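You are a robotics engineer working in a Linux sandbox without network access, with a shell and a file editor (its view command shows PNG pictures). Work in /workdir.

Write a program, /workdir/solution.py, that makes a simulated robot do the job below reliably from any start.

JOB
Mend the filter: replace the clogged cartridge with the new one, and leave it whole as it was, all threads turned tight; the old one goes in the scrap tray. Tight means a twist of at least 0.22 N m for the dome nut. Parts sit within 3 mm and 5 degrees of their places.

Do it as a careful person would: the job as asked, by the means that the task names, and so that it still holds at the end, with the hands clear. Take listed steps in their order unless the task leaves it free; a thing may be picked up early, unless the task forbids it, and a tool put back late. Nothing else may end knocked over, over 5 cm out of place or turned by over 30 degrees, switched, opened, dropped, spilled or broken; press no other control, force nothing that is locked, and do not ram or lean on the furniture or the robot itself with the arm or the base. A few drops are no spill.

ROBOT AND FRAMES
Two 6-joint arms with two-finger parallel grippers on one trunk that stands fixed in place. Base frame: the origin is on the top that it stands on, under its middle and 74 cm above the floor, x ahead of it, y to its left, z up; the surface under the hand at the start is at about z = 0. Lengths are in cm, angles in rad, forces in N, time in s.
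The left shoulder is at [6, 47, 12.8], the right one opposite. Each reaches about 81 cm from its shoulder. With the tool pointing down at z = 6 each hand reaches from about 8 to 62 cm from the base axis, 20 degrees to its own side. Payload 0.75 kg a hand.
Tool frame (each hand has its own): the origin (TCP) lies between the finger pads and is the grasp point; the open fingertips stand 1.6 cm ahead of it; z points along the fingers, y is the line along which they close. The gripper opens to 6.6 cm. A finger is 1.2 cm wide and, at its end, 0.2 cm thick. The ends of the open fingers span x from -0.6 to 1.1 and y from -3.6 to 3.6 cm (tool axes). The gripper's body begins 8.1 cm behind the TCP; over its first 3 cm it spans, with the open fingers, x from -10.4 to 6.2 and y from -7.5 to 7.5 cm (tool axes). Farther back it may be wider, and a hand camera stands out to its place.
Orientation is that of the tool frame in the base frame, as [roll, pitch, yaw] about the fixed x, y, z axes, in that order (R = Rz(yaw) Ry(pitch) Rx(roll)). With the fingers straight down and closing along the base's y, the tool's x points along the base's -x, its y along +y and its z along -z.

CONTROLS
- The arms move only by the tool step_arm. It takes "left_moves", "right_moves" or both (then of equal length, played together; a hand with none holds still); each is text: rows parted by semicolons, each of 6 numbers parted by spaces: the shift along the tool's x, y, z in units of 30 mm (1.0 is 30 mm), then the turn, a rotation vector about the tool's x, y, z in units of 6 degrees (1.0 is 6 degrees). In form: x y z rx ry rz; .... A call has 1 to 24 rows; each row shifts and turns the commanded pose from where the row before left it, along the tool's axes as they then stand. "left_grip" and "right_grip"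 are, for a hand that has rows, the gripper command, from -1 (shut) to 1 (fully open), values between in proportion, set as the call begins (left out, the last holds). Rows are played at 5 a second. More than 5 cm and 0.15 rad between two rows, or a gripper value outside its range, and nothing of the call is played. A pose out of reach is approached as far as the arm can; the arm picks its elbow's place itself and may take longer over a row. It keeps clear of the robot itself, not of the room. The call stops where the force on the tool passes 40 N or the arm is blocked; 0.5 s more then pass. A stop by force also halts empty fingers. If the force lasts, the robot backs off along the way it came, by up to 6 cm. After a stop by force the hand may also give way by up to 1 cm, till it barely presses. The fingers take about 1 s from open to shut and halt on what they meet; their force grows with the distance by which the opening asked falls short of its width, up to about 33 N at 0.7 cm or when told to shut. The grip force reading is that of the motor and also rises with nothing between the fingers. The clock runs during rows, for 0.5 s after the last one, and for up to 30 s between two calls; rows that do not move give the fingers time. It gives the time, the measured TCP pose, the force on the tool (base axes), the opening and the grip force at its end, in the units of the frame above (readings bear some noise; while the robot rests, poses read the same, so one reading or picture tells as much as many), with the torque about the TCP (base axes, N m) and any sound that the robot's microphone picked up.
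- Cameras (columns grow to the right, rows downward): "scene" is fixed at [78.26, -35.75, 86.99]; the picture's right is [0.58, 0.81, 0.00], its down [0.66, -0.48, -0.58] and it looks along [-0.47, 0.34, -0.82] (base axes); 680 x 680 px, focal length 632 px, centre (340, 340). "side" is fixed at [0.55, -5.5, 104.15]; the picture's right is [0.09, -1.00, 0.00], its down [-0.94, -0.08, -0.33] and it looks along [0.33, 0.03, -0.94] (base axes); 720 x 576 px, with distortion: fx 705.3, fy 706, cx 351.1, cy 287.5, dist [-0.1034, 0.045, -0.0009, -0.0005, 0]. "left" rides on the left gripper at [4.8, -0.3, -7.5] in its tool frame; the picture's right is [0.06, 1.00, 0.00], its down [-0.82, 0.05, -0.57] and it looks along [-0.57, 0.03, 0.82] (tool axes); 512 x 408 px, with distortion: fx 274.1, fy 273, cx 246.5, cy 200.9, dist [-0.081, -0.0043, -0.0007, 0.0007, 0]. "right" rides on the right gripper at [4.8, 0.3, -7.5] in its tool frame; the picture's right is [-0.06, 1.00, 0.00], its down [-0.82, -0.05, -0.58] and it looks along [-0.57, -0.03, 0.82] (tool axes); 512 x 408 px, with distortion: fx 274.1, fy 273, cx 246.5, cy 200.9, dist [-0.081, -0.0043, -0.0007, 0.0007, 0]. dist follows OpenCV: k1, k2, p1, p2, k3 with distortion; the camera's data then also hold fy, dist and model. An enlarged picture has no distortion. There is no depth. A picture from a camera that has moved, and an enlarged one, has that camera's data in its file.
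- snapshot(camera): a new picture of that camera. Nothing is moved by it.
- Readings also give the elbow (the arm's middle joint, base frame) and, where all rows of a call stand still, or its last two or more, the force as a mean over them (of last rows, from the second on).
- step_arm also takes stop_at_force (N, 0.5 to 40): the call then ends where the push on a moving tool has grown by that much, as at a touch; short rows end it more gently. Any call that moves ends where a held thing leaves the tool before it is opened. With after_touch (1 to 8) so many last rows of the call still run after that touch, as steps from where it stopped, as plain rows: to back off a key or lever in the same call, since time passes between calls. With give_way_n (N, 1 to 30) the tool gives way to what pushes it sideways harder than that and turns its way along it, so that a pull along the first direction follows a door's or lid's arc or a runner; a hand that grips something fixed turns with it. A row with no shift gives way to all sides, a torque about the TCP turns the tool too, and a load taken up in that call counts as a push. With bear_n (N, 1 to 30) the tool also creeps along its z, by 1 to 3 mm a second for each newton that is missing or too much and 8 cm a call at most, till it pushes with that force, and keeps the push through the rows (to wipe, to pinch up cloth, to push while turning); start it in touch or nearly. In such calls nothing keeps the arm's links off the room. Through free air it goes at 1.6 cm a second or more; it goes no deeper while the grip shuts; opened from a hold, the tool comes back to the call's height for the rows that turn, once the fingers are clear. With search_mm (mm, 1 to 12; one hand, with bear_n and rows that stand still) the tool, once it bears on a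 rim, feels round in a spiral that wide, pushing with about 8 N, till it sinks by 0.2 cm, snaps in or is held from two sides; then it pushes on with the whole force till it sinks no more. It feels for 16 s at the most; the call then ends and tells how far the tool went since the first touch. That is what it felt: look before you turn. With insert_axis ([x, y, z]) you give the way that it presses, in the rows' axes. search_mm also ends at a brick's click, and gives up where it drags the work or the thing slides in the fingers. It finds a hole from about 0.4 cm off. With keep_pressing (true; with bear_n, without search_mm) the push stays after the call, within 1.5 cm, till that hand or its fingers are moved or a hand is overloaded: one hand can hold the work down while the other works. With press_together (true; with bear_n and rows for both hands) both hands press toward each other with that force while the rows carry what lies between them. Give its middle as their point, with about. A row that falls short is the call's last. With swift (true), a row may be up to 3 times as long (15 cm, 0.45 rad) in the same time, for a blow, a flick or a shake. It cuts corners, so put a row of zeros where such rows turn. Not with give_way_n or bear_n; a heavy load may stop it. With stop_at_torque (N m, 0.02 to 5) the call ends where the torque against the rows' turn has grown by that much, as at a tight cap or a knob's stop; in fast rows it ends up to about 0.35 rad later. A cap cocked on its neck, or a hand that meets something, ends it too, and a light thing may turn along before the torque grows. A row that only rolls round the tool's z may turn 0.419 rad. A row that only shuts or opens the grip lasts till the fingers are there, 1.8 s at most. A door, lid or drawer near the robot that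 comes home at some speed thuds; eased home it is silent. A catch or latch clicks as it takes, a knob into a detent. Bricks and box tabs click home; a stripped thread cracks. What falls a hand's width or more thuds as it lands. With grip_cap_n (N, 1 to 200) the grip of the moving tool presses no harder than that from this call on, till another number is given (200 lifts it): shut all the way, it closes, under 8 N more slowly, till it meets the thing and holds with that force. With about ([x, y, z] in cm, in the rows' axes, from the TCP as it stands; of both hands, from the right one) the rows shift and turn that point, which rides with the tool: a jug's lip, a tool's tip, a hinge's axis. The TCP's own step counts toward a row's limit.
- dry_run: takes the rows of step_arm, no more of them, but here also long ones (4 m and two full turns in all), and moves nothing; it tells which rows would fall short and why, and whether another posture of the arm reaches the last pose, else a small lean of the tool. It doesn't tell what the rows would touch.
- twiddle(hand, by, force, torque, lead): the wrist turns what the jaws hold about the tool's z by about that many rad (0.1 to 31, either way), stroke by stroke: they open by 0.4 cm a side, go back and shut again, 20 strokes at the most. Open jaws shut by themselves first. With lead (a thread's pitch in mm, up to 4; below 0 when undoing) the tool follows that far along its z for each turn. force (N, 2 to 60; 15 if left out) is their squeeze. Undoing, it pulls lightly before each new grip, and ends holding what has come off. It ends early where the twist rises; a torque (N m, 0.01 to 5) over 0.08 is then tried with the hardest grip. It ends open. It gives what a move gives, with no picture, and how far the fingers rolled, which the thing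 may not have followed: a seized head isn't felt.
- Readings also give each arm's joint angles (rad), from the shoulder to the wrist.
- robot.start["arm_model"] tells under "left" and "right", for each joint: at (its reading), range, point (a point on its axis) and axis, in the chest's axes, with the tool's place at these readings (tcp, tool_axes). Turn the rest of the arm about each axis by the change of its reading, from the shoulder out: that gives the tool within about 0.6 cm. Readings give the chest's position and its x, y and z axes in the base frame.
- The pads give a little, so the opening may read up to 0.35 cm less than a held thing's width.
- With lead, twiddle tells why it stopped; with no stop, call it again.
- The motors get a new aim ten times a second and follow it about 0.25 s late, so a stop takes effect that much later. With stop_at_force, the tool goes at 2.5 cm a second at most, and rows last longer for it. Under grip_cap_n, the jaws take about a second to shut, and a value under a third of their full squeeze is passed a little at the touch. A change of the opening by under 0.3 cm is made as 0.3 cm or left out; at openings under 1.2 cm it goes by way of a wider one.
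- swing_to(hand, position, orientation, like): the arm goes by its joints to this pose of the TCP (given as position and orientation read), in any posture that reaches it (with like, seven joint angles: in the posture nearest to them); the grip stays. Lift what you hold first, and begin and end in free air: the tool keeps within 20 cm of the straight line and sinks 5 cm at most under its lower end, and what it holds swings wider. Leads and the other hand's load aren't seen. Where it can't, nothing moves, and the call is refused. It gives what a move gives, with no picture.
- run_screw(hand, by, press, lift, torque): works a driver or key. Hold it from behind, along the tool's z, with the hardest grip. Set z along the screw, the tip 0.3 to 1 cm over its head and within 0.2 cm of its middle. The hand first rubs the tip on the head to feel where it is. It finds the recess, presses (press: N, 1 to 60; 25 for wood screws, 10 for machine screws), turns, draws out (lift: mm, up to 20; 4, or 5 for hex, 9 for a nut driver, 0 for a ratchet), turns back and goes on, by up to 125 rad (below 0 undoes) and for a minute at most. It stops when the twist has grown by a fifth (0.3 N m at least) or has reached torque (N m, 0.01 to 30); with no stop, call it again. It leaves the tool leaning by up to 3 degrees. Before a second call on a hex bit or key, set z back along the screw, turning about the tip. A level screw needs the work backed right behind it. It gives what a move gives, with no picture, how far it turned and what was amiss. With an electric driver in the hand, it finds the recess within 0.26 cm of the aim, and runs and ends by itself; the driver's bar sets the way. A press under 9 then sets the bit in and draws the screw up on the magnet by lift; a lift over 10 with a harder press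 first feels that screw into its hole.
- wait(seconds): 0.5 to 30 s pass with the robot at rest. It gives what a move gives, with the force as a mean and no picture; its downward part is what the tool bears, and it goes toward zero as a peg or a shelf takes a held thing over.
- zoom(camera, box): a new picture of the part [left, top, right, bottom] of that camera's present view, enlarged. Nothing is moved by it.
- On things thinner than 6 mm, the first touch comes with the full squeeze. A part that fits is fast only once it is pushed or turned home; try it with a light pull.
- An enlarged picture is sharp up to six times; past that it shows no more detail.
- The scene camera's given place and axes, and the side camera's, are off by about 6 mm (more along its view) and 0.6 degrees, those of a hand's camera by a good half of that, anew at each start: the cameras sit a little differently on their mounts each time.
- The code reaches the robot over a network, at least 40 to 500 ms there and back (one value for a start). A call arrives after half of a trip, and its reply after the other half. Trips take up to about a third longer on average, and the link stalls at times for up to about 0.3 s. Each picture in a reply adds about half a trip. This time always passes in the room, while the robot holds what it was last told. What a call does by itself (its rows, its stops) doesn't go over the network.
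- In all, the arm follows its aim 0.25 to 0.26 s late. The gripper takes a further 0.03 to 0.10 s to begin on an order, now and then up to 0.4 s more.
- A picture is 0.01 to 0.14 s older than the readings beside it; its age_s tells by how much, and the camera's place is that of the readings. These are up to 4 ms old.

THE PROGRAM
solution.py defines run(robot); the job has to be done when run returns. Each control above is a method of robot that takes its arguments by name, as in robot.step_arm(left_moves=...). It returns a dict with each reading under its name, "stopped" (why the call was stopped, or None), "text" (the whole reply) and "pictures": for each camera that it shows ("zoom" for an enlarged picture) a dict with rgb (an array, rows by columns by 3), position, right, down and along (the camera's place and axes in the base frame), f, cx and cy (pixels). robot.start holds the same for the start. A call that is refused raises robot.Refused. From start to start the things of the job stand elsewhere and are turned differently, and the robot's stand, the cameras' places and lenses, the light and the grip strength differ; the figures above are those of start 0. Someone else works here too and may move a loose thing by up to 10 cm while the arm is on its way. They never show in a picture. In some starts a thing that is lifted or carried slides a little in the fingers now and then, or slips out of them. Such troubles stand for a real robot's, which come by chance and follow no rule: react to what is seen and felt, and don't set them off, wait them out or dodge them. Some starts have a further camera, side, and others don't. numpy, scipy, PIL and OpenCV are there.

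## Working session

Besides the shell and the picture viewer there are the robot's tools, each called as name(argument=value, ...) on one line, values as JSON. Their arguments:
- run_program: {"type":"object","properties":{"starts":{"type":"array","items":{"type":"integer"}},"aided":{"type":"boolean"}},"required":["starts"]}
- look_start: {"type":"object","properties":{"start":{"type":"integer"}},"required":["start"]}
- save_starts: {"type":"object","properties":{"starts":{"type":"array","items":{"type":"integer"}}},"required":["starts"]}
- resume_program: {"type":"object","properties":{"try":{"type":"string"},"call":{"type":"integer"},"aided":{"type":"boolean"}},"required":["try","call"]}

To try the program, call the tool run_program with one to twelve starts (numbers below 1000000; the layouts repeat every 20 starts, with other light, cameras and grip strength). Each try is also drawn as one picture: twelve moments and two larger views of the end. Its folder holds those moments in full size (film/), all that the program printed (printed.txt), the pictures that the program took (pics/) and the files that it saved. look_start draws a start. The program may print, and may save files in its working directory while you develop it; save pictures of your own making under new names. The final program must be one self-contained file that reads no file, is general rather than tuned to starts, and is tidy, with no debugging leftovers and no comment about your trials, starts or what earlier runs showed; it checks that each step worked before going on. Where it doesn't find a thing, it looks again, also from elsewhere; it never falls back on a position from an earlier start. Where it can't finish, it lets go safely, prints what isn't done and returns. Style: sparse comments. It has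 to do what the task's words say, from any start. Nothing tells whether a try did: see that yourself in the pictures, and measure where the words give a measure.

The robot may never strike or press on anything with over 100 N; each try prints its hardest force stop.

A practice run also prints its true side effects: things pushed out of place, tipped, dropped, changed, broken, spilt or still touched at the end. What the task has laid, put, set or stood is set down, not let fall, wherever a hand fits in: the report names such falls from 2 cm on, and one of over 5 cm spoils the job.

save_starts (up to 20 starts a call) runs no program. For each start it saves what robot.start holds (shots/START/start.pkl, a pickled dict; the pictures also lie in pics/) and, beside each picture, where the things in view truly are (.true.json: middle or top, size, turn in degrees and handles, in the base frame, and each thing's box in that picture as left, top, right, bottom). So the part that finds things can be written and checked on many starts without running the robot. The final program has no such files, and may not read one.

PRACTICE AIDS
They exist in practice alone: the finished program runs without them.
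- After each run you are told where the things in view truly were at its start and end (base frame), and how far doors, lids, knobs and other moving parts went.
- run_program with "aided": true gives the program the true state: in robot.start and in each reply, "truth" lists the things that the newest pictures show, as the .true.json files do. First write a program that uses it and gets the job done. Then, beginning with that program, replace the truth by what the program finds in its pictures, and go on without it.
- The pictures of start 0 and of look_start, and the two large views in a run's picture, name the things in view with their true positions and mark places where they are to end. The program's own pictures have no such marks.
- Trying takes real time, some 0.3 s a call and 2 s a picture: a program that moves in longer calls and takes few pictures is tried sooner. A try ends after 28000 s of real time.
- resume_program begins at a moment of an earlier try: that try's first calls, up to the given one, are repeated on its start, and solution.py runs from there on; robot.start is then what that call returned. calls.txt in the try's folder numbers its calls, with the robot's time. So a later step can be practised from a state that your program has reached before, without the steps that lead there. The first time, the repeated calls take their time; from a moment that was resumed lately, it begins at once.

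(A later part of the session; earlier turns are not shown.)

```bash
cd /workdir && ls . src dev old && wc -l src/* && cat src/1_geom.py
```

```text
.:
__pycache__
build.sh
dev
mont.py
my
old
pics
runs
shots
solution.py
src
start0

dev:
brief.sh
cfg.py
dbg.py
e1.py
e2.py
e3.py
e4.py
e5.py
e6.py
e7.py
full.py
hook.py
kin.py
mv.py
o1.py
o10.py
o11.py
o12.py
o13.py
o14.py
o15.py
o16.py
o2.py
o3.py
o4.py
o5.py
o6.py
o7.py
o8.py
o9.py
pics.py
res.py
show.py
slides.py
sub.py
sum.sh
t1.py
t2.py
t3.py
t4.py
t5.py
t6.py
vis.py
vis0.py
x1.py
x2.py
x3.py
x4.py

old:
src_a
src_b
src_c
src_d
src_e

src:
1_geom.py
2_vis.py
3_arm.py
4_job.py
5_work.py
6_run.py
  135 src/1_geom.py
  440 src/2_vis.py
  246 src/3_arm.py
  250 src/4_job.py
  386 src/5_work.py
    8 src/6_run.py
 1465 total
"""Replace the filter's cartridge: take off nut, dome and disc, swap the cartridge, and build it up again.

Known outlines are fitted to the pictures. One Kalman filter holds where the things stand and how far the
arms' readings and the cameras' mounts are off, so each look also calibrates the arm that took it.
"""
from itertools import product

import cv2
import numpy as np
from scipy.spatial import ConvexHull
from scipy.spatial.transform import Rotation


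class Setback(Exception):
    """A step did not come off."""


# ---------------------------------------------------------------- poses and kinematics (cm, rad)

UP = np.array([0.0, 0.0, 1.0])
UPPER_ARM, FOREARM, WRIST = 30.59, 30.0, 19.97
REACH = 59.9
SHOULDER = {'left': np.array([6.0, 47.0, 12.8]), 'right': np.array([6.0, -47.0, 12.8])}
JOINT_SIGN = {'left': np.array([-1, 1, 1, -1, 1, -1]), 'right': np.ones(6)}
FLANGE = np.array([[0, 0, 1.0], [0, 1, 0], [-1, 0, 0]])


def rot(v):
    return Rotation.from_rotvec(v).as_matrix()


def rotvec(R):
    return Rotation.from_matrix(R).as_rotvec()


def norm(v):
    return np.linalg.norm(v, axis=-1)


def unit(v):
    return v / (norm(v)[..., None] + 1e-12)


def pose(R=np.eye(3), p=(0, 0, 0)):
    T = np.eye(4)
    T[:3, :3], T[:3, 3] = R, p
    return T


def inv(T):
    return pose(T[:3, :3].T, -T[:3, :3].T @ T[:3, 3])


def apply(T, X):
    return X @ T[:3, :3].T + T[:3, 3]


def raised(T, by):
    return pose(p=by * UP) @ T


def twisted(T, x):
    """T shifted by x[:3] and turned by x[3:] in its own axes."""
    return T @ pose(rot(x[3:]), x[:3])


def tipped(angle, at):
    """The pose of something tipped over about the height at on its axis."""
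    return pose(rot([angle, 0, 0]), at * UP) @ pose(p=-at * UP)


def twist(A, B):
    D = inv(A) @ B
    return np.r_[D[:3, 3], rotvec(D[:3, :3])]


def swing(a, b):
    """The least rotation that takes direction a to b."""
    return rot(unit(np.cross(a, b)) * np.arccos(np.clip(a @ b, -1, 1)))


def incline(axis, tilt):
    """The least rotation that brings a direction to that angle from the vertical."""
    return swing(axis, np.cos(tilt) * UP + np.sin(tilt) * heading(bearing(axis)))


def bearing(v):
    return np.arctan2(v[1], v[0])


def heading(angle):
    return np.array([np.cos(angle), np.sin(angle), 0.0])


def pointing(towards, lean, roll=0.0):
    """Fingers down, leaning out towards a bearing; at roll 0 the hand camera is on the near side."""
    return rot(towards * UP) @ rot([0, -lean, 0]) @ np.diag([-1.0, 1, -1]) @ rot(roll * UP)


def forward(side, q):
    waist = rot(q[0] * UP)
    elbow = SHOULDER[side] + UPPER_ARM * (waist @ rot([0, q[1] - 1.3751, 0]))[:, 0]
    fore = waist @ rot([0, q[1] + q[2] - np.pi / 2, 0])
    hand = fore @ Rotation.from_euler('XYX', q[3:]).as_matrix()
    return pose(hand @ FLANGE, elbow + FOREARM * fore[:, 0] + WRIST * hand[:, 0])


def stretch(side, T):
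    return T[:3, 3] - WRIST * T[:3, 2] - SHOULDER[side]


def inverse(side, T):
    d = stretch(side, T)
    bend = np.arccos(np.clip((d @ d - UPPER_ARM ** 2 - FOREARM ** 2) / (2 * UPPER_ARM * FOREARM), -0.97, 0.985))
    rise = np.arcsin(d[2] / norm(d)) + np.arctan2(FOREARM * np.sin(bend), UPPER_ARM + FOREARM * np.cos(bend))
    shoulder, elbow = 1.3751 - rise, np.pi / 2 - 1.3751 + bend
    fore = rot(bearing(d) * UP) @ rot([0, bend - rise, 0])
    wrist = Rotation.from_matrix(fore.T @ T[:3, :3] @ FLANGE.T).as_euler('XYX')
    return np.r_[bearing(d), shoulder, elbow, wrist]


def reachable(side, T):
    return norm(stretch(side, T)) <= REACH and inverse(side, T)[4] < 2.15


def within_reach(side, T):
    """T, leaning out as far as it takes for the wrist to get there."""
    lean = rot(0.005 * unit(np.cross(T[:3, 3] - SHOULDER[side], UP)))
    for _ in range(200):
        if reachable(side, T):
            return T
        T = pose(lean @ T[:3, :3], T[:3, 3])
    raise Setback('it is out of reach')
```

```bash
cd /workdir && cat src/5_work.py
```

```text
# ---------------------------------------------------------------- handling

FIRM, LIGHT, FAINT = 200, 8, 5
STROKE = 2.85
LEAD = 0.1 / (2 * np.pi)
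THREAD = 0.6
PATIENCE = 800


class Job(Bench):
    def __init__(self, robot):
        super().__init__(robot)
        self.troubles = (Setback, robot.Refused)
        self.hands, self.upset, self.tight = {}, False, False
        self.todo = [(f'take off the {part.name}', part, self.park, self.parked)
                     for part in (self.nut, self.dome, self.disc)]
        self.todo += [('scrap the clogged cartridge', self.old, self.scrap, self.scrapped)]
        self.todo += [(f'fit the {part.name}', part, self.fit, self.seated) for part in self.parts[1:]]
        self.todo += [('tighten the dome nut', self.nut, self.tighten, lambda nut: self.tight)]

    def grasp(self, arm, part, X, roll=-STROKE):
        """The tool's pose for holding the part upright with its foot at X."""
        if part is self.nut:
            lean = 0 if part.base is self.head else self.lean(arm, part, 0)
            R, pinch = pointing(bearing(X - SHOULDER[arm.name]), lean, roll), [0, 0, 0.9]
        else:
            pinch = [0.2, 0, 0.9]
            x, _, z = (inv(arm.pose()) @ arm.eye())[:3, 3] - pinch
            R = self.stance(arm, X, self.lean(arm, part, np.clip(np.arctan2(x, -z), 0.42, 0.55)))
        return pose(R, X + part.hold * UP - R @ pinch)

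    def lean(self, arm, part, lean):
        """This lean, or as much more as it takes to hold the part over the rod."""
        top = self.head.at(ROD_TOP + part.hold + (1 if part is self.nut else 2))
        while lean < 1.1 and norm(stretch(arm.name, pose(self.stance(arm, top, lean), top))) > REACH:
            lean += 0.005
        return lean

    def carrying(self, arm, X):
        """The tool's pose that sets its load, as it lies in the fingers, upright with its foot at X."""
        part = self.load(arm)
        if part.fallen:
            T, tilt = part.placing(part.local())
            aside = (1.6 if tilt > 1 else 0.35) * np.sign(SHOULDER[arm.name][1])
            return pose(rot((bearing(X - SHOULDER[arm.name]) + aside) * UP), X) @ T
        R, held = self.grasp(arm, part, X)[:3, :3], part.local()
        upright = rotvec(swing(R @ held[:3, 2], UP))
        R = rot(unit(upright) * min(norm(upright), 0.07 * (part.height + 1))) @ R
        return pose(R, X - R @ held[:3, 3])

    def askew(self, arm, part):
        """Whether the load has turned or slid so far that it is better taken anew."""
        meant = inv(self.grasp(arm, part, self.head.at())) @ pose(p=self.head.at())
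        off = apply(meant, part.hold * UP) - apply(part.local(), part.hold * UP)
        return norm(meant[:3, 2] - part.local()[:3, 2]) > 0.22 or norm(off) > 1.3

    def over_rod(self, arm, z):
        return self.carrying(arm, self.head.at(z))

    def approach(self, arm, thing, aim, heights):
        """Come down on aim() by way of these heights, looking at the thing from each."""
        self.travel(arm, raised(aim(), heights[0]))
        for height, lower in zip(heights, [*heights[1:], 0]):
            before = thing.at()
            self.confirm(arm, thing)
            if norm(thing.at() - before) > 1 + height / 3:
                raise Setback(f'the {thing.name} has moved')
            if height:
                arm.settle(raised(aim(), height), 0.12 + height / 25)
            arm.settle(raised(aim(), lower), 0.12 + lower / 10, 0.6 + lower / 3)

    def holds(self, arm, part):
        return -0.6 < arm.read('opening') - 2 * part.radius < 0.3

    def inspect(self, arm):
        """See how the load lies in the fingers."""
        part = self.load(arm)
        if not (self.holds(arm, part) and self.look(arm, part)):
            raise Setback(f'the {part.name} has slipped')

    def odd_grip(self, arm, part):
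        """The grip on a fallen part, in its own axes, that has room and lets it be set down most nearly upright."""
        relief, lies, grips = self.relief(part), part.pose(), []
        near, wide = (cv2.dilate(relief, brush(radius)) + 0.1 for radius in (0.75, 2.5))
        for hold, lean in product((part.hold, part.height / 2, part.height - part.hold), np.arange(0, 2.6, 0.08)):
            R = pointing(0, lean, np.pi)
            plain = pose(R, hold * UP - R @ [0.2, 0, 0.9])
            placed, tilt = part.placing(inv(plain))
            for around, skew in product(np.arange(36) * np.pi / 18, (0, -0.2, 0.2)):
                grip = pose(rot(around * UP)) @ plain @ pose(rot(skew * UP))
                T = lies @ grip
                if tilt > 2 or T[2, 2] > -0.58 or abs(T[2, 1]) > 0.45 or not reachable(arm.name, T):
                    continue
                X = apply(T, part.hand)
                if abs(inverse(arm.name, T)).max() < 2.95 and (X[:, 2] > at_cells(near, X)).all():
                    cramp = np.sqrt((X[:, 2] < at_cells(wide, X)).mean())
                    strain = abs(T[2, 1]) + 2 * abs(skew) + 0.1 * (part.hold - hold) - T[2, 2] - placed[2, 2]
                    grips.append((2 * min(tilt, 0.6) + 2 * cramp + strain, grip))
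        if not grips:
            raise Setback(f'there is no room to grip the {part.name}')
        return min(grips, key=lambda entry: entry[0])[1]

    def take(self, arm, part):
        if part.fallen:
            self.look_down(arm, part)
            grip = self.odd_grip(arm, part)
            arm.grip(part.opening)
            self.approach(arm, part, lambda: part.pose() @ grip, (8, 2 + part.radius, 0))
            arm.grip(0)
        elif part is self.nut and part.base is self.head:
            self.unscrew(arm)
        else:
            clear = max(4, part.height - part.hold + 2)
            self.approach(arm, part.base or part, lambda: self.grasp(arm, part, part.at()), (clear + 6, clear, 0))
            arm.grip(0)
        if not self.holds(arm, part):
            raise Setback(f'the fingers missed the {part.name}')
        rise = ROD_TOP + 1.2 - part.at()[2] if part.base is self.head else 2
        part.put(inv(arm.pose()) @ part.pose(), spread(0.12, [0.02, 0.02, 0.001], part.hold), arm)
        arm.move(raised(arm.model(arm.goal), rise), 0.7)
        arm.grip(0)
        self.inspect(arm)

    def release(self, arm, place, cov, base=None):
        part = self.load(arm)
        arm.grip(part.opening)
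        part.put(place, cov, base)
        arm.move(raised(arm.pose(), part.height - part.hold + 3), 1.0)
        arm.grip(OPEN)

    def set_down(self, arm, X):
        part = self.load(arm)
        self.travel(arm, self.carrying(arm, X + 4.5 * UP))
        self.inspect(arm)
        arm.settle(self.carrying(arm, X + 1.2 * UP), 0.2, 1.0)
        arm.move(self.carrying(arm, X - 0.2 * UP), 0.3)
        part.fallen = bool(part.pose()[2, 2] < 0.7)
        place = part.pose() if part.fallen else pose(p=np.r_[part.at()[:2], X[2]])
        self.release(arm, place, spread([0.25, 0.25, 0.02], 0.001))
        self.confirm(arm, part)

    def sweep(self, arm, part, X):
        """Points of the table that the hand covers when it holds the part at X."""
        if part.fallen:
            return X[:2] + np.concatenate([circle(r, 0, 16)[0][:, :2] for r in (5, 11)])
        back = -self.grasp(arm, self.dome, X)[:2, 2]
        axes = np.array([unit(back), unit(back[::-1] * [1, -1])])
        reach = (-2, 3) if part is self.nut else (-1, 3, 7, 10, 13)
        return X[:2] + np.array([[u, v * (5 if u < 8 else 2)] for u in reach for v in (-1, -0.5, 0, 0.5, 1)]) @ axes

    def parking(self, arm, part):
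        """A free place near the filter, out of the way of the steps to come."""
        free = self.bare.copy()
        for thing in self.things:
            if thing.found() and not thing.base:
                free &= norm(GRID - thing.at()) > thing.radius
                if part is self.dome:
                    for hand in self.arms if thing is self.head else [self.nearest(thing)]:
                        for p in self.sweep(hand, thing, thing.at()):
                            free &= norm(GRID[..., :2] - p) > 1
        room = cv2.distanceTransform(np.pad(free, 1).astype(np.uint8), cv2.DIST_L2, 5)[1:-1, 1:-1] * CELL

        def merit(X):
            return min(at_cells(room, self.sweep(arm, part, X)).min(), 4.5) - 0.06 * norm(X - self.head.at())
        places = GRID[::8, ::8][room[::8, ::8] > 5]
        places = places[(abs(norm((places - SHOULDER[arm.name])[:, :2]) - 41) < 13) & (norm(places) > 18)]
        if not len(places):
            raise Setback('there is no free place on the table')
        return max(places, key=merit)

    def park(self, arm, part):
        self.set_down(arm, self.parking(arm, part))

    def scrap(self, arm, part):
        self.travel(arm, self.carrying(arm, self.tray.at(5.5)))
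        self.confirm(arm, self.tray)
        arm.move(self.carrying(arm, self.tray.at(5)))
        self.set_down(arm, self.tray.at(0.4))
        self.confirm(arm, self.tray)

    def lower(self, arm, part, catch, past=0.35):
        """Lower the load along the rod, past a height at which it may catch; if it does, try a little aside."""
        for k in range(8):
            arm.move(self.over_rod(arm, catch + 0.7), 0.6)
            self.inspect(arm)
            if k and part is self.dome and catch < self.disc.seat:
                self.look_across(self.other(arm), part)
            if self.askew(arm, part):
                raise Setback(f'the {part.name} has shifted in the fingers')
            self.measure(arm, arm.picture(self.head.bounds(1)), self.head, share=0.62 if part is self.dome else 0.75)
            aside = pose(p=0.06 * np.sqrt(k) * heading(2.4 * k))
            arm.settle(aside @ self.over_rod(arm, catch + 0.4), 0.075, tip=part.local())
            arm.move(aside @ self.over_rod(arm, catch - 1.1), 0.35)
            if part.at()[2] < catch - past:
                return
        raise Setback(f'the {part.name} does not go down the rod')

    def fit(self, arm, part):
        over = self.over_rod(arm, ROD_TOP + (4 if part is self.nut else 2.5))
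        self.travel(arm, over if part is self.nut else pose(p=-8 * unit(over[:3, 0] * [1, 1, 0])) @ over)
        self.inspect(arm)
        self.confirm(arm, self.head)
        arm.move(self.over_rod(arm, ROD_TOP + 2.5))
        if part is self.nut:
            self.lower(arm, part, ROD_TOP + 0.05)
            arm.roll(STROKE, stop_at_torque=0.12)
        elif part is self.dome:
            self.lower(arm, part, self.disc.seat + self.disc.height)
            arm.settle(self.over_rod(arm, 6.5), 0.17, 0.8, part.local() @ pose(p=part.height * UP))
            self.lower(arm, part, self.new.seat, past=0.65)
        else:
            self.lower(arm, part, ROD_TOP)
            self.lower(arm, part, ROD_STEP)
            if part is self.new:
                self.lower(arm, part, part.seat + 0.7)
            arm.move(self.over_rod(arm, part.seat - 0.35), 0.35)
        self.release(arm, pose(p=(part.seat + 0.5 * (part is self.nut)) * UP), ON_HEAD, self.head)
        self.look(arm, self.head)
        self.look(arm, part)
        self.look_across(self.other(arm), part)

    def on_nut(self, arm, roll):
        return self.grasp(arm, self.nut, self.head.at(max(self.nut.seat, self.nut.place[2, 3] - 0.2)), roll)

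    def regrip(self, arm, roll, force):
        """Take the nut anew with the wrist rolled back."""
        for _ in range(3):
            arm.grip(OPEN)
            arm.roll(roll)
            self.confirm(arm, self.head)
            arm.settle(self.on_nut(arm, roll), 0.15)
            arm.grip(0, force)
            if self.holds(arm, self.nut):
                return
        raise Setback('the fingers missed the dome nut')

    def stroke(self, arm, roll, force, **options):
        """Turn the nut from -roll to roll; tells whether it went freely all the way."""
        self.regrip(arm, -roll, force)
        stopped = arm.roll(roll, **options)
        if not self.holds(arm, self.nut):
            return False
        self.nut.place = raised(self.nut.place, -LEAD * (arm.goal[5] + roll))
        return not stopped

    def gauge_nut(self, arm):
        """See how high the nut is on its thread, and put the count of turns right if it is far off."""
        nut = self.nut
        nut.put(nut.place, spread([0.03, 0.03, 0.4], [0.01, 0.01, 0.001]), self.head)
        self.look(arm, nut)
        counted, seen = nut.place[2, 3], np.clip(nut.local()[2, 3], nut.seat, nut.seat + THREAD)
        nut.put(pose(p=(seen if abs(seen - counted) > 0.22 else counted) * UP), ON_HEAD, self.head)

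    def unscrew(self, arm):
        nut, free = self.nut, False
        self.approach(arm, self.head, lambda: self.on_nut(arm, STROKE), (7, 2.5))
        for _ in range(16):
            last = nut.place[2, 3] > nut.seat + THREAD - 0.07
            if last:
                arm.grip(OPEN)
                self.look(arm, self.head)
                self.gauge_nut(arm)
            free = self.stroke(arm, -STROKE, LIGHT if free and not last else FIRM)
            if nut.place[2, 3] > nut.seat + THREAD + 0.02:
                arm.grip(0, FAINT)
                return
        raise Setback('the dome nut does not come loose')

    def firm_up(self, arm, enough):
        """Twist the nut in small steps with the whole grip; tells the most torque that it took."""
        self.regrip(arm, -STROKE, FIRM)
        torques, most = [], 0.0
        while most < enough and arm.goal[5] < 0.6 - STROKE and self.holds(arm, self.nut):
            arm.roll(arm.goal[5] + 0.025)
            torques.append(-arm.read('ft_torque') @ arm.read_pose()[:3, 2])
            most = max(most, sum(torques[-3:]) / 3)
        arm.roll(arm.joints()[5])
        return most

    def tighten(self, arm, nut):
        """The torque asked for leaves room for the wrist's own friction, which the reading includes."""
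        self.approach(arm, self.head, lambda: self.on_nut(arm, -STROKE), (5, 2.5))
        bears, enough = False, 0.42
        for _ in range(16):
            pace = 0.4 if nut.place[2, 3] > nut.seat + 0.2 else 0.24
            if not bears and self.stroke(arm, STROKE, LIGHT, pace=pace, sink=0.25, stop_at_torque=0.12):
                if nut.place[2, 3] > nut.seat - 0.05:
                    continue
            torque = self.firm_up(arm, enough)
            arm.grip(OPEN)
            self.look(arm, self.head)
            self.gauge_nut(arm)
            if torque >= enough:
                break
            bears = torque > 0.25
            enough = max(enough - 0.03 * bears, 0.34)
        else:
            raise Setback('the dome nut does not get tight')
        arm.move(raised(arm.pose(), 4), 1.0)
        if nut.place[2, 3] > nut.seat + 0.3:
            self.unscrew(arm)
            raise Setback('the dome nut binds on its thread')
        self.tight = True

    def hand_for(self, part):
        if part.base is self.head:
            arm = self.nearest(self.tray)
            if part is self.nut or part is not self.old and self.lean(arm, self.dome, 0) > 0.55:
                arm = self.nearest(self.head)
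            self.hands[part] = arm
        elif not part.base:
            if part.fallen or part not in self.hands or norm(part.at() - SHOULDER[self.hands[part].name]) > 58:
                self.hands[part] = self.nearest(part)
        return self.hands[part]

    def parked(self, part):
        return not (part.base or part.fallen)

    def scrapped(self, part):
        return not part.base and abs(apply(inv(self.tray.pose()), part.at(part.height / 2))[:2]).max() < 6

    def seated(self, part):
        off, leeway = part.local()[:3, 3] - part.seat * UP, THREAD * (part is self.nut)
        return part.base is self.head and norm(off[:2]) < 0.24 and off[2] < 0.3 + leeway

    def recover(self):
        """Back off after a setback, and see where a part that has left the fingers has got to."""
        for arm in self.arms:
            part = self.load(arm)
            if part and self.holds(arm, part):
                self.look(arm, part)
                self.rise_over(arm, arm.model(arm.goal), 0.8)
                if self.head.found() and self.askew(arm, part):
                    self.park(arm, part)
                continue
            by_rod = part and not part.fallen and self.head.found() and norm((part.at() - self.head.at())[:2]) < 2
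            if part:
                part.lose()
            arm.grip(OPEN)
            self.rise_over(arm, arm.model(arm.goal))
            if by_rod:
                part.put(pose(p=(part.seat + 0.4 * (part is self.nut)) * UP), ON_HEAD, self.head)
            if part and not (by_rod and self.look(arm, part)):
                part.lose()
                part.fallen = True

    def step(self, part, action, done):
        deadline = self.readings['t'] + PATIENCE
        for _ in range(12):
            try:
                if self.upset:
                    self.upset = False
                    self.recover()
                for thing in (self.head, self.tray, part):
                    self.search(thing)
                if done(part):
                    return
                arm = self.hand_for(part)
                self.watch(self.other(arm))
                if part.base is not arm and action != self.tighten:
                    self.take(arm, part)
                (self.park if part.fallen else action)(arm, part)
            except self.troubles as why:
                print(f'Setback: {why}.')
                self.upset = True
                if self.readings['t'] > deadline:
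                    break
        raise Setback(f'too many setbacks with the {part.name}')

    def mend(self):
        self.survey()
        while self.todo:
            self.step(*self.todo[0][1:])
            del self.todo[0]

    def let_go(self):
        for arm in self.arms:
            try:
                if self.head.found() and self.load(arm) and self.holds(arm, self.load(arm)):
                    self.park(arm, self.load(arm))
                arm.grip(OPEN)
                self.watch(arm)
            except self.troubles as why:
                print(f'The {arm.name} hand is not clear: {why}.')
```

```bash
cd /workdir && cat src/3_arm.py src/6_run.py
```

```text
# ---------------------------------------------------------------- what is known of things, cameras and arms

OPEN = 6.6


class Estimate:
    """Joint Gaussian over blocks of unknowns, each filed under a key."""

    def __init__(self):
        self.x, self.P, self.slots = np.zeros(0), np.zeros((0, 0)), {}

    def __getitem__(self, key):
        return self.x[self.slots[key]]

    def loosen(self, key, cov, keep=1.0):
        if key not in self.slots:
            self.slots[key] = len(self.x) + np.arange(len(cov))
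            self.x, self.P = np.pad(self.x, (0, len(cov))), np.pad(self.P, (0, len(cov)))
        k = self.slots[key]
        self.x[k] *= keep
        self.P[k] *= keep
        self.P[:, k] *= keep
        self.P[np.ix_(k, k)] += cov

    def slope(self, predict):
        T, J = predict(), np.zeros((6, len(self.x)))
        for i in range(len(self.x)):
            self.x[i] += 1e-5
            J[:, i] = twist(T, predict()) / 1e-5
            self.x[i] -= 1e-5
        return T, J

    def expect(self, predict):
        T, J = self.slope(predict)
        return T, J @ self.P @ J.T

    def update(self, predict, fit):
        before = self.x.copy()
        for _ in range(2):
            T, J = self.slope(predict)
            gain = self.P @ J.T @ np.linalg.solve(np.eye(6) + fit.info @ J @ self.P @ J.T, fit.info)
            self.x = before + gain @ (twist(T, fit.T) + J @ (self.x - before))
        self.P -= gain @ J @ self.P
        self.P = (self.P + self.P.T) / 2


class Thing:
    """Its origin is the middle of its foot; base is what carries it: an arm, the head, or None for the table."""

    def __init__(self, known, name, shape, radius, height, patches, seat=0.0, hold=0.0, mark=0.0, lying=()):
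        """seat is its height on the filter, hold where it is gripped, mark the middle of what shows best."""
        self.known, self.name, self.shape, self.radius, self.height = known, name, shape, radius, height
        self.seat, self.hold, self.mark = seat, hold, mark
        self.rests = [(pose(), patches), (raised(tipped(np.pi / 2, mark), radius - mark), lying)]
        self.opening = min(2 * radius + 1.5, OPEN)
        self.hand = hand_points(self.opening)
        self.base, self.place, self.fallen, self.mirages = None, None, False, []

    def put(self, place, cov, base=None):
        self.place, self.base = place, base
        self.known.loosen(self, cov, keep=0.0)

    def lose(self):
        self.place = self.base = None

    def local(self):
        return twisted(self.place, self.known[self])

    def pose(self):
        return self.base.pose() @ self.local() if self.base else self.local()

    def at(self, height=0.0):
        return apply(self.pose(), height * UP)

    def found(self):
        return self.place is not None and (not isinstance(self.base, Thing) or self.base.found())

    def bounds(self, margin=0.0):
        rims = [circle(r + margin, z, 16)[0] for r, z in ((self.radius, 0), (min(self.radius, 3), self.height))]
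        return apply(self.pose(), np.concatenate(rims))

    def placing(self, held):
        """The tool's pose that sets it down at the origin as upright as the hand allows, and the tilt that remains."""
        down = pointing(0, 0, np.pi)
        for tilt in (0, 0.1, 0.2, np.pi / 2, 1.7):
            R = incline(down @ held[:3, 2], tilt) @ down
            middle = self.height / 2 * abs(np.cos(tilt)) + self.radius * np.sin(tilt)
            T = pose(R, middle * UP - R @ apply(held, self.height / 2 * UP))
            if R[2, 2] < -0.55 and apply(T, self.hand)[:, 2].min() > 0.1:
                return T, tilt
        return pose(down, (self.radius + self.height / 2) * UP - down @ apply(held, self.height / 2 * UP)), np.pi


class Camera:
    def __init__(self, robot, known, name):
        self.robot, self.known, self.name = robot, known, name
        self.lens = View((robot.start['pictures'].get(name) or robot.snapshot(camera=name)['pictures'][name]))
        self.mount = self.lens.place
        known.loosen((self, 'mount'), spread([0.6, 0.6, 1.2], 0.012))

    def eye(self):
        return twisted(self.mount, self.known[self, 'mount'])

    def picture(self, points):
        """An enlarged picture of the part of the view that holds these points."""
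        size = self.lens.size
        u = np.clip(self.lens.pixel(apply(inv(self.eye()), points)), 0, size)
        half = size / 2 * np.clip((np.ptp(u, axis=0) / size).max(), 0.18, 1)
        centre = np.clip((u.min(0) + u.max(0)) / 2, half, size - half)
        reply = self.robot.zoom(camera=self.name, box=[int(v) for v in np.r_[centre - half, centre + half]])
        return View(reply['pictures']['zoom'])


class Arm(Camera):
    SAG = np.array([0, -0.02, -0.005, 0, 0, 0])
    FRICTION = np.array([0.0015, 0.011, 0.003, 0.001, 0.0015, 0.002])
    TRIM = np.array([0.012, 0.025, 0.04, 0.03, 0.03, 0.03])
    DRIFT = spread(0.06, 0.003)

    def __init__(self, robot, known, name, readings):
        super().__init__(robot, known, name)
        self.readings = readings
        self.mount = inv(self.read_pose()) @ self.lens.place
        self.forget_aim()
        known.loosen((self, 'mount'), spread([0.28, 0.28, 0.55], 0.005), keep=0.0)
        known.loosen((self, 'joints'), np.diag([0.013, 0.013, 0.008, 0.035, 0.025, 0.028]) ** 2)
        known.loosen((self, 'stand'), np.diag([0.45, 0.35, 0.3]) ** 2)
        known.loosen((self, 'drift'), self.DRIFT)

    def forget_aim(self):
        self.goal, self.trim = self.joints(), np.zeros(6)
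        self.sent = self.goal + self.SAG

    def check_aim(self):
        """In free air: the robot may have set its commanded pose anew without telling."""
        off = twist(forward(self.name, self.joints()), forward(self.name, self.sent - self.SAG))
        if norm(off[:3]) > 1.6 or norm(off[3:]) > 0.04:
            self.forget_aim()

    def read(self, what):
        return np.array(self.readings[f'{self.name}_{what}'], float)

    def joints(self):
        return np.delete(self.read('joint angles'), 2) * JOINT_SIGN[self.name]

    def read_pose(self):
        return pose(Rotation.from_euler('xyz', self.read('orientation')).as_matrix(), self.read('position'))

    def model(self, q):
        """The true pose of the tool at these joint readings."""
        T, drift = forward(self.name, q + self.known[self, 'joints']), self.known[self, 'drift']
        return pose(rot(drift[3:]) @ T[:3, :3], T[:3, 3] + self.known[self, 'stand'] + drift[:3])

    def solve(self, T):
        drift = self.known[self, 'drift']
        T = pose(rot(-drift[3:]) @ T[:3, :3], T[:3, 3] - self.known[self, 'stand'] - drift[:3])
        return inverse(self.name, within_reach(self.name, T)) - self.known[self, 'joints']

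    def pose(self):
        q = self.joints()
        return self.model(q) @ inv(forward(self.name, q)) @ self.read_pose()

    def eye(self):
        return self.pose() @ super().eye()

    def picture(self, points):
        view, half = super().picture(points), self.read('opening') / 2
        for s in (-1, 1):
            view.hide(apply(inv(super().eye()), (FINGER_BOUNDS + [0, half, 0]) * [1, s, 1]))
        return view

    def send(self, qs, **options):
        """Play commanded joint angles as rows; tells why if the robot stops short."""
        keep = np.exp(-norm((qs[-1] - self.sent) * [3, 3, 2, 1, 1, 0.2]))
        self.known.loosen((self, 'drift'), (1 - keep ** 2) * self.DRIFT, keep)
        self.trim *= keep
        for first in range(0, len(qs), 24):
            poses = [forward(self.name, q) for q in [self.sent, *qs[first:first + 24]]]
            rows = [twist(a, b) / np.repeat([3, np.radians(6)], 3) for a, b in zip(poses, poses[1:])]
            options[self.name + '_moves'] = ';'.join(' '.join(f'{v:.5f}' for v in row) for row in rows)
            self.readings.update(self.robot.step_arm(**options))
            self.sent = qs[first:first + 24][-1]
            if self.readings['stopped']:
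                self.forget_aim()
                return self.readings['stopped']

    def follow(self, path):
        """Lead each joint by its friction along the path, and ease off at the end so that it doesn't creep on."""
        aims, lead, qs = [], np.zeros(6), [self.sent]
        for q in path:
            lead, self.goal = np.clip(lead + (q - self.goal) / 0.003, -1, 1), q
            aims.append(q + self.FRICTION * lead)
        for aim in np.array(aims + [aims[-1], self.goal]) + self.SAG + self.trim:
            last, step = qs[-1], twist(forward(self.name, qs[-1]), forward(self.name, aim))
            n = int(max(norm(step[:3]) / 4.5, norm(step[3:]) / 0.14)) + 1
            qs += [last + (aim - last) * (k + 1) / n for k in range(n)]
        why = self.send(qs[1:])
        if why:
            raise Setback(f'the {self.name} arm was stopped: {why}')

    def move(self, T, pace=3.0):
        """Along a straight line, by at most about pace cm a row, easing in and out."""
        q0, q1 = self.goal, self.solve(T)
        A, B = self.model(q0), self.model(q1)
        turn = twist(A, B)[3:]
        wide = max(norm(turn), abs(q1[5] - q0[5]) - 1) > 0.5
        n = int(1.5 * max(norm(B[:3, 3] - A[:3, 3]) / pace, (abs(q1 - q0).max() if wide else norm(turn)) / 0.19)) + 1
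        path = []
        for s in (1 - np.cos(np.pi * np.arange(1, n) / n)) / 2:
            R = self.model(q0 + s * (q1 - q0))[:3, :3] if wide else A[:3, :3] @ rot(s * turn)
            path.append(self.solve(pose(R, A[:3, 3] + s * (B[:3, 3] - A[:3, 3]))))
        self.follow(path + [q1])

    def miss(self, T, tip):
        """How far the tip is off with the tool meant for T, with height counted half and a degree as a millimetre."""
        T, now = self.model(self.solve(T)) @ tip, self.pose() @ tip
        return max(norm((T[:3, 3] - now[:3, 3]) * [1, 1, 0.5]), 5.7 * norm(twist(now, T)[3:5]))

    def settle(self, T, within=0.1, pace=1.0, tip=np.eye(4)):
        """Move to T, then work off what is left, sparing the shoulder, which sticks most."""
        if self.miss(T, tip) > within:
            self.move(T, pace)
        for k in range(9):
            if self.miss(T, tip) <= within * (1 + k / 25):
                break
            goal, G, weight = self.goal, self.model(self.goal) @ tip, np.repeat([1, 10], 3)
            J = np.array([twist(G, self.model(goal + dq) @ tip) * weight for dq in 1e-4 * np.eye(6)]).T / 1e-4
            error = twist(self.pose() @ tip, G) * weight
            fix = np.linalg.solve(J.T @ J + np.diag([1, 25, 2, 1, 1, 1]), J.T @ error)
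            self.goal, self.trim = goal - fix, np.clip(self.trim + 0.6 * fix, -self.TRIM, self.TRIM)
            self.follow([goal])

    def grip(self, opening, force=200):
        options = {self.name + '_grip': float(np.clip(opening / 3.3 - 1, -1, 1)), 'grip_cap_n': force}
        self.send([self.sent], **options)
        return float(self.read('opening'))

    def roll(self, to, pace=0.4, sink=0.0, **options):
        """Turn the last joint, sinking by so much on the way."""
        T = self.model(self.goal)
        by = np.r_[(self.solve(raised(T, -sink)) - self.solve(T))[:5], to - self.goal[5]]
        n = int(abs(by[5]) / pace) + 1
        self.goal = self.goal + by
        return self.send([self.sent + by * (k + 1) / n for k in range(n)], **options)


def run(robot):
    job = Job(robot)
    try:
        job.mend()
        print('The filter is mended.')
    except Setback as why:
        print(f'Given up: {why}. Not done: ' + ', '.join(step[0] for step in job.todo) + '.')
    job.let_go()
```

```bash
cd /workdir && cat src/4_job.py; cat dev/x4.py; cat dev/brief.sh
```

```text
# ---------------------------------------------------------------- looking

ON_TABLE = spread([2.0, 2.0, 0.01], [0.001, 0.001, 0.2])
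ON_HEAD = spread([0.1, 0.1, 0.2], [0.01, 0.01, 0.001])
TABLE_CORNERS = np.array([[x, y, z] for x in (5, 60) for y in (-48, 48) for z in (0, 16)], float)


class Bench:
    """The things on the table and the cameras that look at them."""

    def __init__(self, robot):
        known = self.known = Estimate()
        self.readings = dict(robot.start)
        self.left, self.right = self.arms = [Arm(robot, known, side, self.readings) for side in SHOULDER]
        self.fixed = [Camera(robot, known, name) for name in ('side', 'scene') if name in robot.start['pictures']]
        self.head = Thing(known, 'filter head', head_shape, 10.4, ROD_TOP, [
            Patch('brass', 2.4, 1.1, 7.8), Patch('brass', 2.4, 3.6), Patch('plate', 0.6, 6, 8.5),
            Patch('label', 0.8, 0.9, 4, aside=-4.75)])
        self.tray = Thing(known, 'scrap tray', tray_shape, 9.0, 3.5, [
            Patch('red', 3.5, 6.7, 6.7), Patch('red', 0, 6.5, 6.5)])
        self.old = Thing(known, 'clogged cartridge', cartridge_shape('tan', 'dirt'), 1.9, 8,
                         [Patch('tan', 8, 1.9, hole=0.55)], seat=4.8, hold=5.3, mark=4,
                         lying=[Patch('tan', 1.9, 4.2, 2)])
        self.new = Thing(known, 'new cartridge', cartridge_shape('white', 'paper'), 1.9, 8,
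                         [Patch('white', 8, 1.9, hole=0.55)], seat=4.8, hold=5.3, mark=4,
                         lying=[Patch('white', 2.9, 0.5, 1.6, aside=end) for end in (-3.7, 3.7)])
        self.disc = Thing(known, 'pressure disc', disc_shape, 2.35, 1.2, [Patch('blue', 1, 2.35)],
                          seat=12.8, hold=1.05, mark=0.6, lying=[Patch('blue', 2.35, 1, 2.4)])
        self.dome = Thing(known, 'dome', dome_shape, 2.8, 10.7, [Patch('blue', 0.5, 3.1, hole=2.3)],
                          seat=4.0, hold=7.0, mark=0.5, lying=[Patch('blue', 4.8, 0.8, 2.4)])
        self.nut = Thing(known, 'dome nut', nut_shape, 1.65, 1.5, [Patch('nut', 1.2, 1.7)],
                         seat=14.7, hold=1.1, mark=0.95, lying=[Patch('nut', 1.65, 0.9, 1.7)])
        self.parts = [self.old, self.new, self.disc, self.dome, self.nut]
        self.things = [self.head, self.tray, *self.parts]
        for part in (self.old, self.disc, self.dome, self.nut):
            part.put(pose(p=part.seat * UP), ON_HEAD, self.head)
        self.bare = np.zeros(GRID.shape[:2], bool)

    def load(self, arm):
        return next((part for part in self.parts if part.base is arm), None)

    def other(self, arm):
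        return self.left if arm is self.right else self.right

    def nearest(self, thing):
        return min(self.arms, key=lambda arm: norm(thing.at() - SHOULDER[arm.name]))

    def solids(self, thing, whole=False):
        if thing is not self.head:
            return thing.shape() + {self.dome: GLASS, self.nut: BOSS}.get(thing, []) * thing.fallen
        parts = [s for part in self.parts if whole and part.base is thing for s in part.shape(part.place[2, 3], 0.06)]
        return thing.shape() + parts + ROD * (self.nut.base is not thing)

    def backdrop(self, camera, thing):
        return [(self.solids(t), inv(camera.eye()) @ t.pose())
                for t in self.things if t.found() and thing not in (t, t.base)]

    def measure(self, camera, view, thing, stray=0.25, share=0.62):
        """Fit the thing to the view; if the picture bears it out, take that in."""
        def predict():
            return inv(camera.eye()) @ thing.pose()
        lean = 0.2 * stray if thing.base in self.arms or thing.fallen else 0.002
        wander = spread(np.array([1, 1, 1 if thing.base or thing.fallen else 0.05]) * stray,
                        [lean, lean, 0.001 if thing in self.parts else 0.1 * stray], thing.hold)
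        guess, cov = self.known.expect(predict)
        others = self.backdrop(camera, thing)
        hunches = slips(guess, thing.hold) if thing.base is camera and stray > 0.5 else []
        fit = best_fit(view, self.solids(thing, True), guess, 2 * cov + wander, others, hunches)
        if thing is self.dome and thing.base is camera:
            fit = with_foot(view, fit, guess, 2 * cov + wander, others)
        if fit.share < share or fit.count < 35:
            return False
        if thing is self.tray:
            fit.info /= 50
        surprise = twist(guess, fit.T)
        if surprise @ np.linalg.solve(np.eye(6) + fit.info @ cov, fit.info @ surprise) > 30:
            self.known.loosen(thing, 4 * wander)
        self.known.update(predict, fit)
        return True

    def look(self, camera, thing):
        """Make sure of a thing near where it is thought to be."""
        view, share = camera.picture(thing.bounds(1.0)), 0.85 if thing.base is camera else 0.62
        return self.measure(camera, view, thing, 0.25, share) or self.measure(camera, view, thing, 0.9, 0.7)

    def confirm(self, camera, thing):
        if not self.look(camera, thing):
            thing.lose()
            raise Setback(f'the {thing.name} is not where it was thought to be')

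    def overview(self, camera):
        view = camera.picture(TABLE_CORNERS)
        if self.load(camera):
            view.hide(apply(inv(camera.eye()), self.load(camera).bounds(0.2)))
        return view

    def examine(self, camera, thing):
        """Make sure of a thing whose place is known only roughly; a fallen one may be either way round."""
        if not thing.fallen:
            return self.measure(camera, camera.picture(thing.bounds(2.5)), thing, share=0.75)
        reach = max(thing.radius + 3, thing.height - thing.mark + 1.5)
        view = camera.picture(np.r_[thing.bounds(2), thing.at(thing.mark) + circle(reach, 0, 16)[0]])
        if abs(thing.pose()[2, 2]) < 0.7:
            pivot, rise, lean = thing.mark, 1.0, 0.2
        else:
            pivot, rise, lean = thing.height / 2, 0.3, 0.2 if thing.height < 2 else 0.015
        cov, seen = spread([1.2, 1.2, rise], [lean, lean, 0.001], pivot), inv(camera.eye()) @ thing.pose()
        fits = [best_fit(view, self.solids(thing), seen @ tipped(angle, pivot), cov, self.backdrop(camera, thing))
                for angle in (0, np.pi)]
        best = max(fits, key=lambda fit: fit.score + (thing is self.nut and boss_shade(view, fit.T)))
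        thing.put(camera.eye() @ best.T, cov / 4)
        askew = abs(thing.pose()[2, 2]) * norm(thing.pose()[:2, 2])
        if not self.measure(camera, view, thing, share=0.72 + 0.4 * askew):
            return False
        self.ground(thing, unit(camera.eye()[:3, 3] - thing.at(thing.mark)))
        return all(norm(thing.at(thing.mark) - part.at(part.mark)) > 2.5
                   for part in self.parts if part.found() and part is not thing)

    def ground(self, part, sight):
        """Level the estimate of a fallen part, and slide it along the line of sight till it rests on something."""
        R, middle = part.pose()[:3, :3], part.at(part.mark)
        outwards = heading(bearing(middle - SHOULDER[self.nearest(part).name]))
        if part not in (self.nut, self.dome) and R[:, 2] @ (3 * UP - outwards) < 0:
            R = R * [1, -1, -1]  # its ends are alike, so call the handier one its top
        relief, tilt = self.relief(part), np.arccos(np.clip(R[2, 2], -1, 1))
        level, alone = round(2 * tilt / np.pi) * np.pi / 2, not at_cells(relief, part.bounds(0.5)).any()
        R = incline(R[:, 2], level if alone or abs(tilt - level) < 0.12 else tilt) @ R
        lean = 0.01 if alone and abs(R[2, 2]) > 0.5 else 0.08
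        part.put(pose(R, middle - part.mark * R[:, 2]), spread(0.4, [lean, lean, 0.001], part.mark))
        gaps = part.bounds()[:, 2] - at_cells(relief, part.bounds()).clip(0, 0.8)
        part.place = pose(p=-gaps.min() * sight / sight[2]) @ part.place

    def spot(self, camera, view, thing):
        """Look for the thing anywhere in the view."""
        for rest, patches in thing.rests[:1 + thing.fallen]:
            for place in likely_places(view, camera.eye(), patches):
                thing.put(place @ rest, ON_TABLE)
                if all(norm(thing.at(thing.mark) - X) > 3 for X in thing.mirages) and self.examine(camera, thing):
                    return True
        thing.lose()
        return False

    def calibrate(self, arm):
        """Find the hand camera's place on its mount from the fingertips."""
        def predict():
            return inv(arm.eye()) @ arm.pose()
        view = arm.picture(apply(arm.pose(), np.array([[0, -5.5, 0.5], [0, 5.5, 0.5]])))
        view.mask[:] = 0
        fit = best_fit(view, fingers_shape(arm.read('opening')), *self.known.expect(predict))
        if fit.share > 0.75:
            self.known.update(predict, fit)
        return fit.share > 0.75

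    def stance(self, arm, X, lean):
        """The tool leaning out towards X with its camera on top; turned aside to spare the wrist's stop."""
        return pointing(bearing(X - SHOULDER[arm.name]) + 0.35 * np.sign(SHOULDER[arm.name][1]), lean, np.pi)

    def rise_over(self, arm, T, pace=3.0):
        """Go to a height over T at which the hand and its load clear the filter."""
        part = self.load(arm)
        hang = max(norm(arm.pose()[:3, 3] - part.at(z)) for z in (0, part.height)) if part else 2.8
        short = ROD_TOP + 2.2 + hang - T[2, 3]
        if short > 0.5:
            arm.move(raised(T, short), pace)

    def travel(self, arm, T):
        here = arm.model(arm.goal)
        if norm((T - here)[:2, 3]) > 2 or norm(twist(here, T)[3:]) > 0.3:
            self.rise_over(arm, here)
            arm.check_aim()
            self.rise_over(arm, T)
        arm.move(T)

    def watch(self, arm, inwards=0.4, out=26):
        X = SHOULDER[arm.name] + out * heading(-inwards * np.sign(SHOULDER[arm.name][1])) + 23 * UP
        T = pose(self.stance(arm, X, 0.8), X)
        if norm(arm.pose()[:3, 3] - X) > 5:
            self.travel(arm, T)

    def look_across(self, arm, part):
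        """See a part at the filter from the side, if there is room for this arm beside the other one."""
        way = (self.head.at() - SHOULDER[arm.name])[:2]
        if norm(way) > 45:
            self.watch(arm, abs(bearing(way)), max(26, norm(way) - 26))
            view = arm.picture(np.r_[self.head.bounds(0.5), part.bounds(1)[:16]])
            if self.measure(arm, view, self.head, share=0.7):
                self.measure(arm, view, part, share=0.7)

    def survey(self):
        for arm in self.arms:
            self.watch(arm)
        for arm in self.arms:
            calibrated = False
            for inwards in (0.9, 1.3):
                self.watch(arm, inwards)
                calibrated = calibrated or self.calibrate(arm)
                self.scan(arm)
            self.watch(arm)
            if not (calibrated or self.calibrate(arm)):
                raise Setback(f'the {arm.name} camera does not show its fingers')
        for camera in self.fixed:
            self.scan(camera)
        for thing in (self.head, self.tray, self.new):
            self.search(thing)

    def scan(self, camera):
        view = self.overview(camera)
        for thing in self.things:
            if thing.place is None:
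                self.spot(camera, view, thing)
        self.bare |= bare_table(view, camera.eye())

    def search(self, thing):
        if thing.found():
            return
        for arm in self.arms:
            self.watch(arm)
        for camera in self.fixed:
            self.scan(camera)
        for out in (26, 38):
            for arm in self.arms:
                for inwards in (0.6, 0.95, 1.3):
                    if not thing.found():
                        self.watch(arm, inwards, out)
                        self.scan(arm)
                self.watch(arm)
        if not thing.found():
            thing.fallen, thing.mirages = thing in self.parts, []
            raise Setback(f'the {thing.name} is nowhere to be seen')

    def relief(self, part):
        """How high all else stands over each cell of GRID; what is neither bare table nor known counts as tall."""
        sky, top, strange = np.array([30, 0, 2000.0]), np.zeros(self.bare.shape), ~self.bare
        for thing in filter(Thing.found, self.things):
            strange &= norm((GRID - thing.at())[..., :2]) > thing.radius
            T = inv(thing.pose())
            solids = [Tube(thing.radius, 0, thing.height, 'table')] if thing in self.parts else self.solids(thing)
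            for solid in solids * (thing is not part):
                t, _ = solid.hit(apply(T, sky), (GRID - sky).reshape(-1, 3) @ T[:3, :3].T)
                top = np.maximum(top, sky[2] * (1 - t.reshape(top.shape)))
        return top + 30 * cv2.morphologyEx(strange.astype(np.uint8), cv2.MORPH_OPEN, brush(3.5))

    def look_down(self, arm, part):
        """See from close above how a fallen part lies."""
        for _ in range(2):
            X = part.at(part.mark)
            self.travel(arm, pose(self.stance(arm, X, 0.6), [*X[:2] - 4 * unit((X - SHOULDER[arm.name])[:2]), 21]))
            if not (self.examine(arm, part) or self.spot(arm, self.overview(arm), part)):
                part.mirages.append(X)
                raise Setback(f'the {part.name} is not where it seemed to be')
PLAN = {}
_step2 = Job.step
def step(self, part, action, done):
    if not PLAN:
        rng = np.random.default_rng(int(abs(self.left.robot.start['left_ft_force'][0] * 1000 + self.left.robot.start['left_position'][0] * 100)))
        PLAN.update(step=int(rng.integers(8)), call=int(rng.integers(5)), part=rng.uniform(0.3, 1), job=self, n=-1)
        PLAN['step'] = {1: 4, 6: 2, 3: 0}.get(PLAN['step'], PLAN['step']); PLAN['call'] = PLAN['call'] or 2
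        print('PLAN', PLAN['step'], PLAN['call'])
    PLAN['n'] += 1
    _step2(self, part, action, done)
Job.step = step
_send2 = Arm.send
def send(self, qs, **k):
    if PLAN and PLAN['n'] == PLAN['step'] and PLAN['job'].load(self) and len(qs) > 3:
        PLAN['call'] -= 1
        if PLAN['call'] == -1:
            _send2(self, qs[:max(1, int(len(qs) * PLAN['part']))], **k)
            print('STAGED DROP', PLAN['job'].load(self).name, PLAN['job'].load(self).at(), PLAN['job'].head.at())
            self.grip(OPEN); self.grip(0)
            return 'staged drop'
    return _send2(self, qs, **k)
Arm.send = send
#!/bin/bash
for r in "$@"; do echo "== $r"; grep -v "^ *$" runs/$r/printed.txt | grep -v "settle\|CHECKPOINT\|side .* NO \|scene .* NO " | sed 's/jump \[[^]]*\] //' | cut -c1-${W:-150} | head -${N:-70}; done
```

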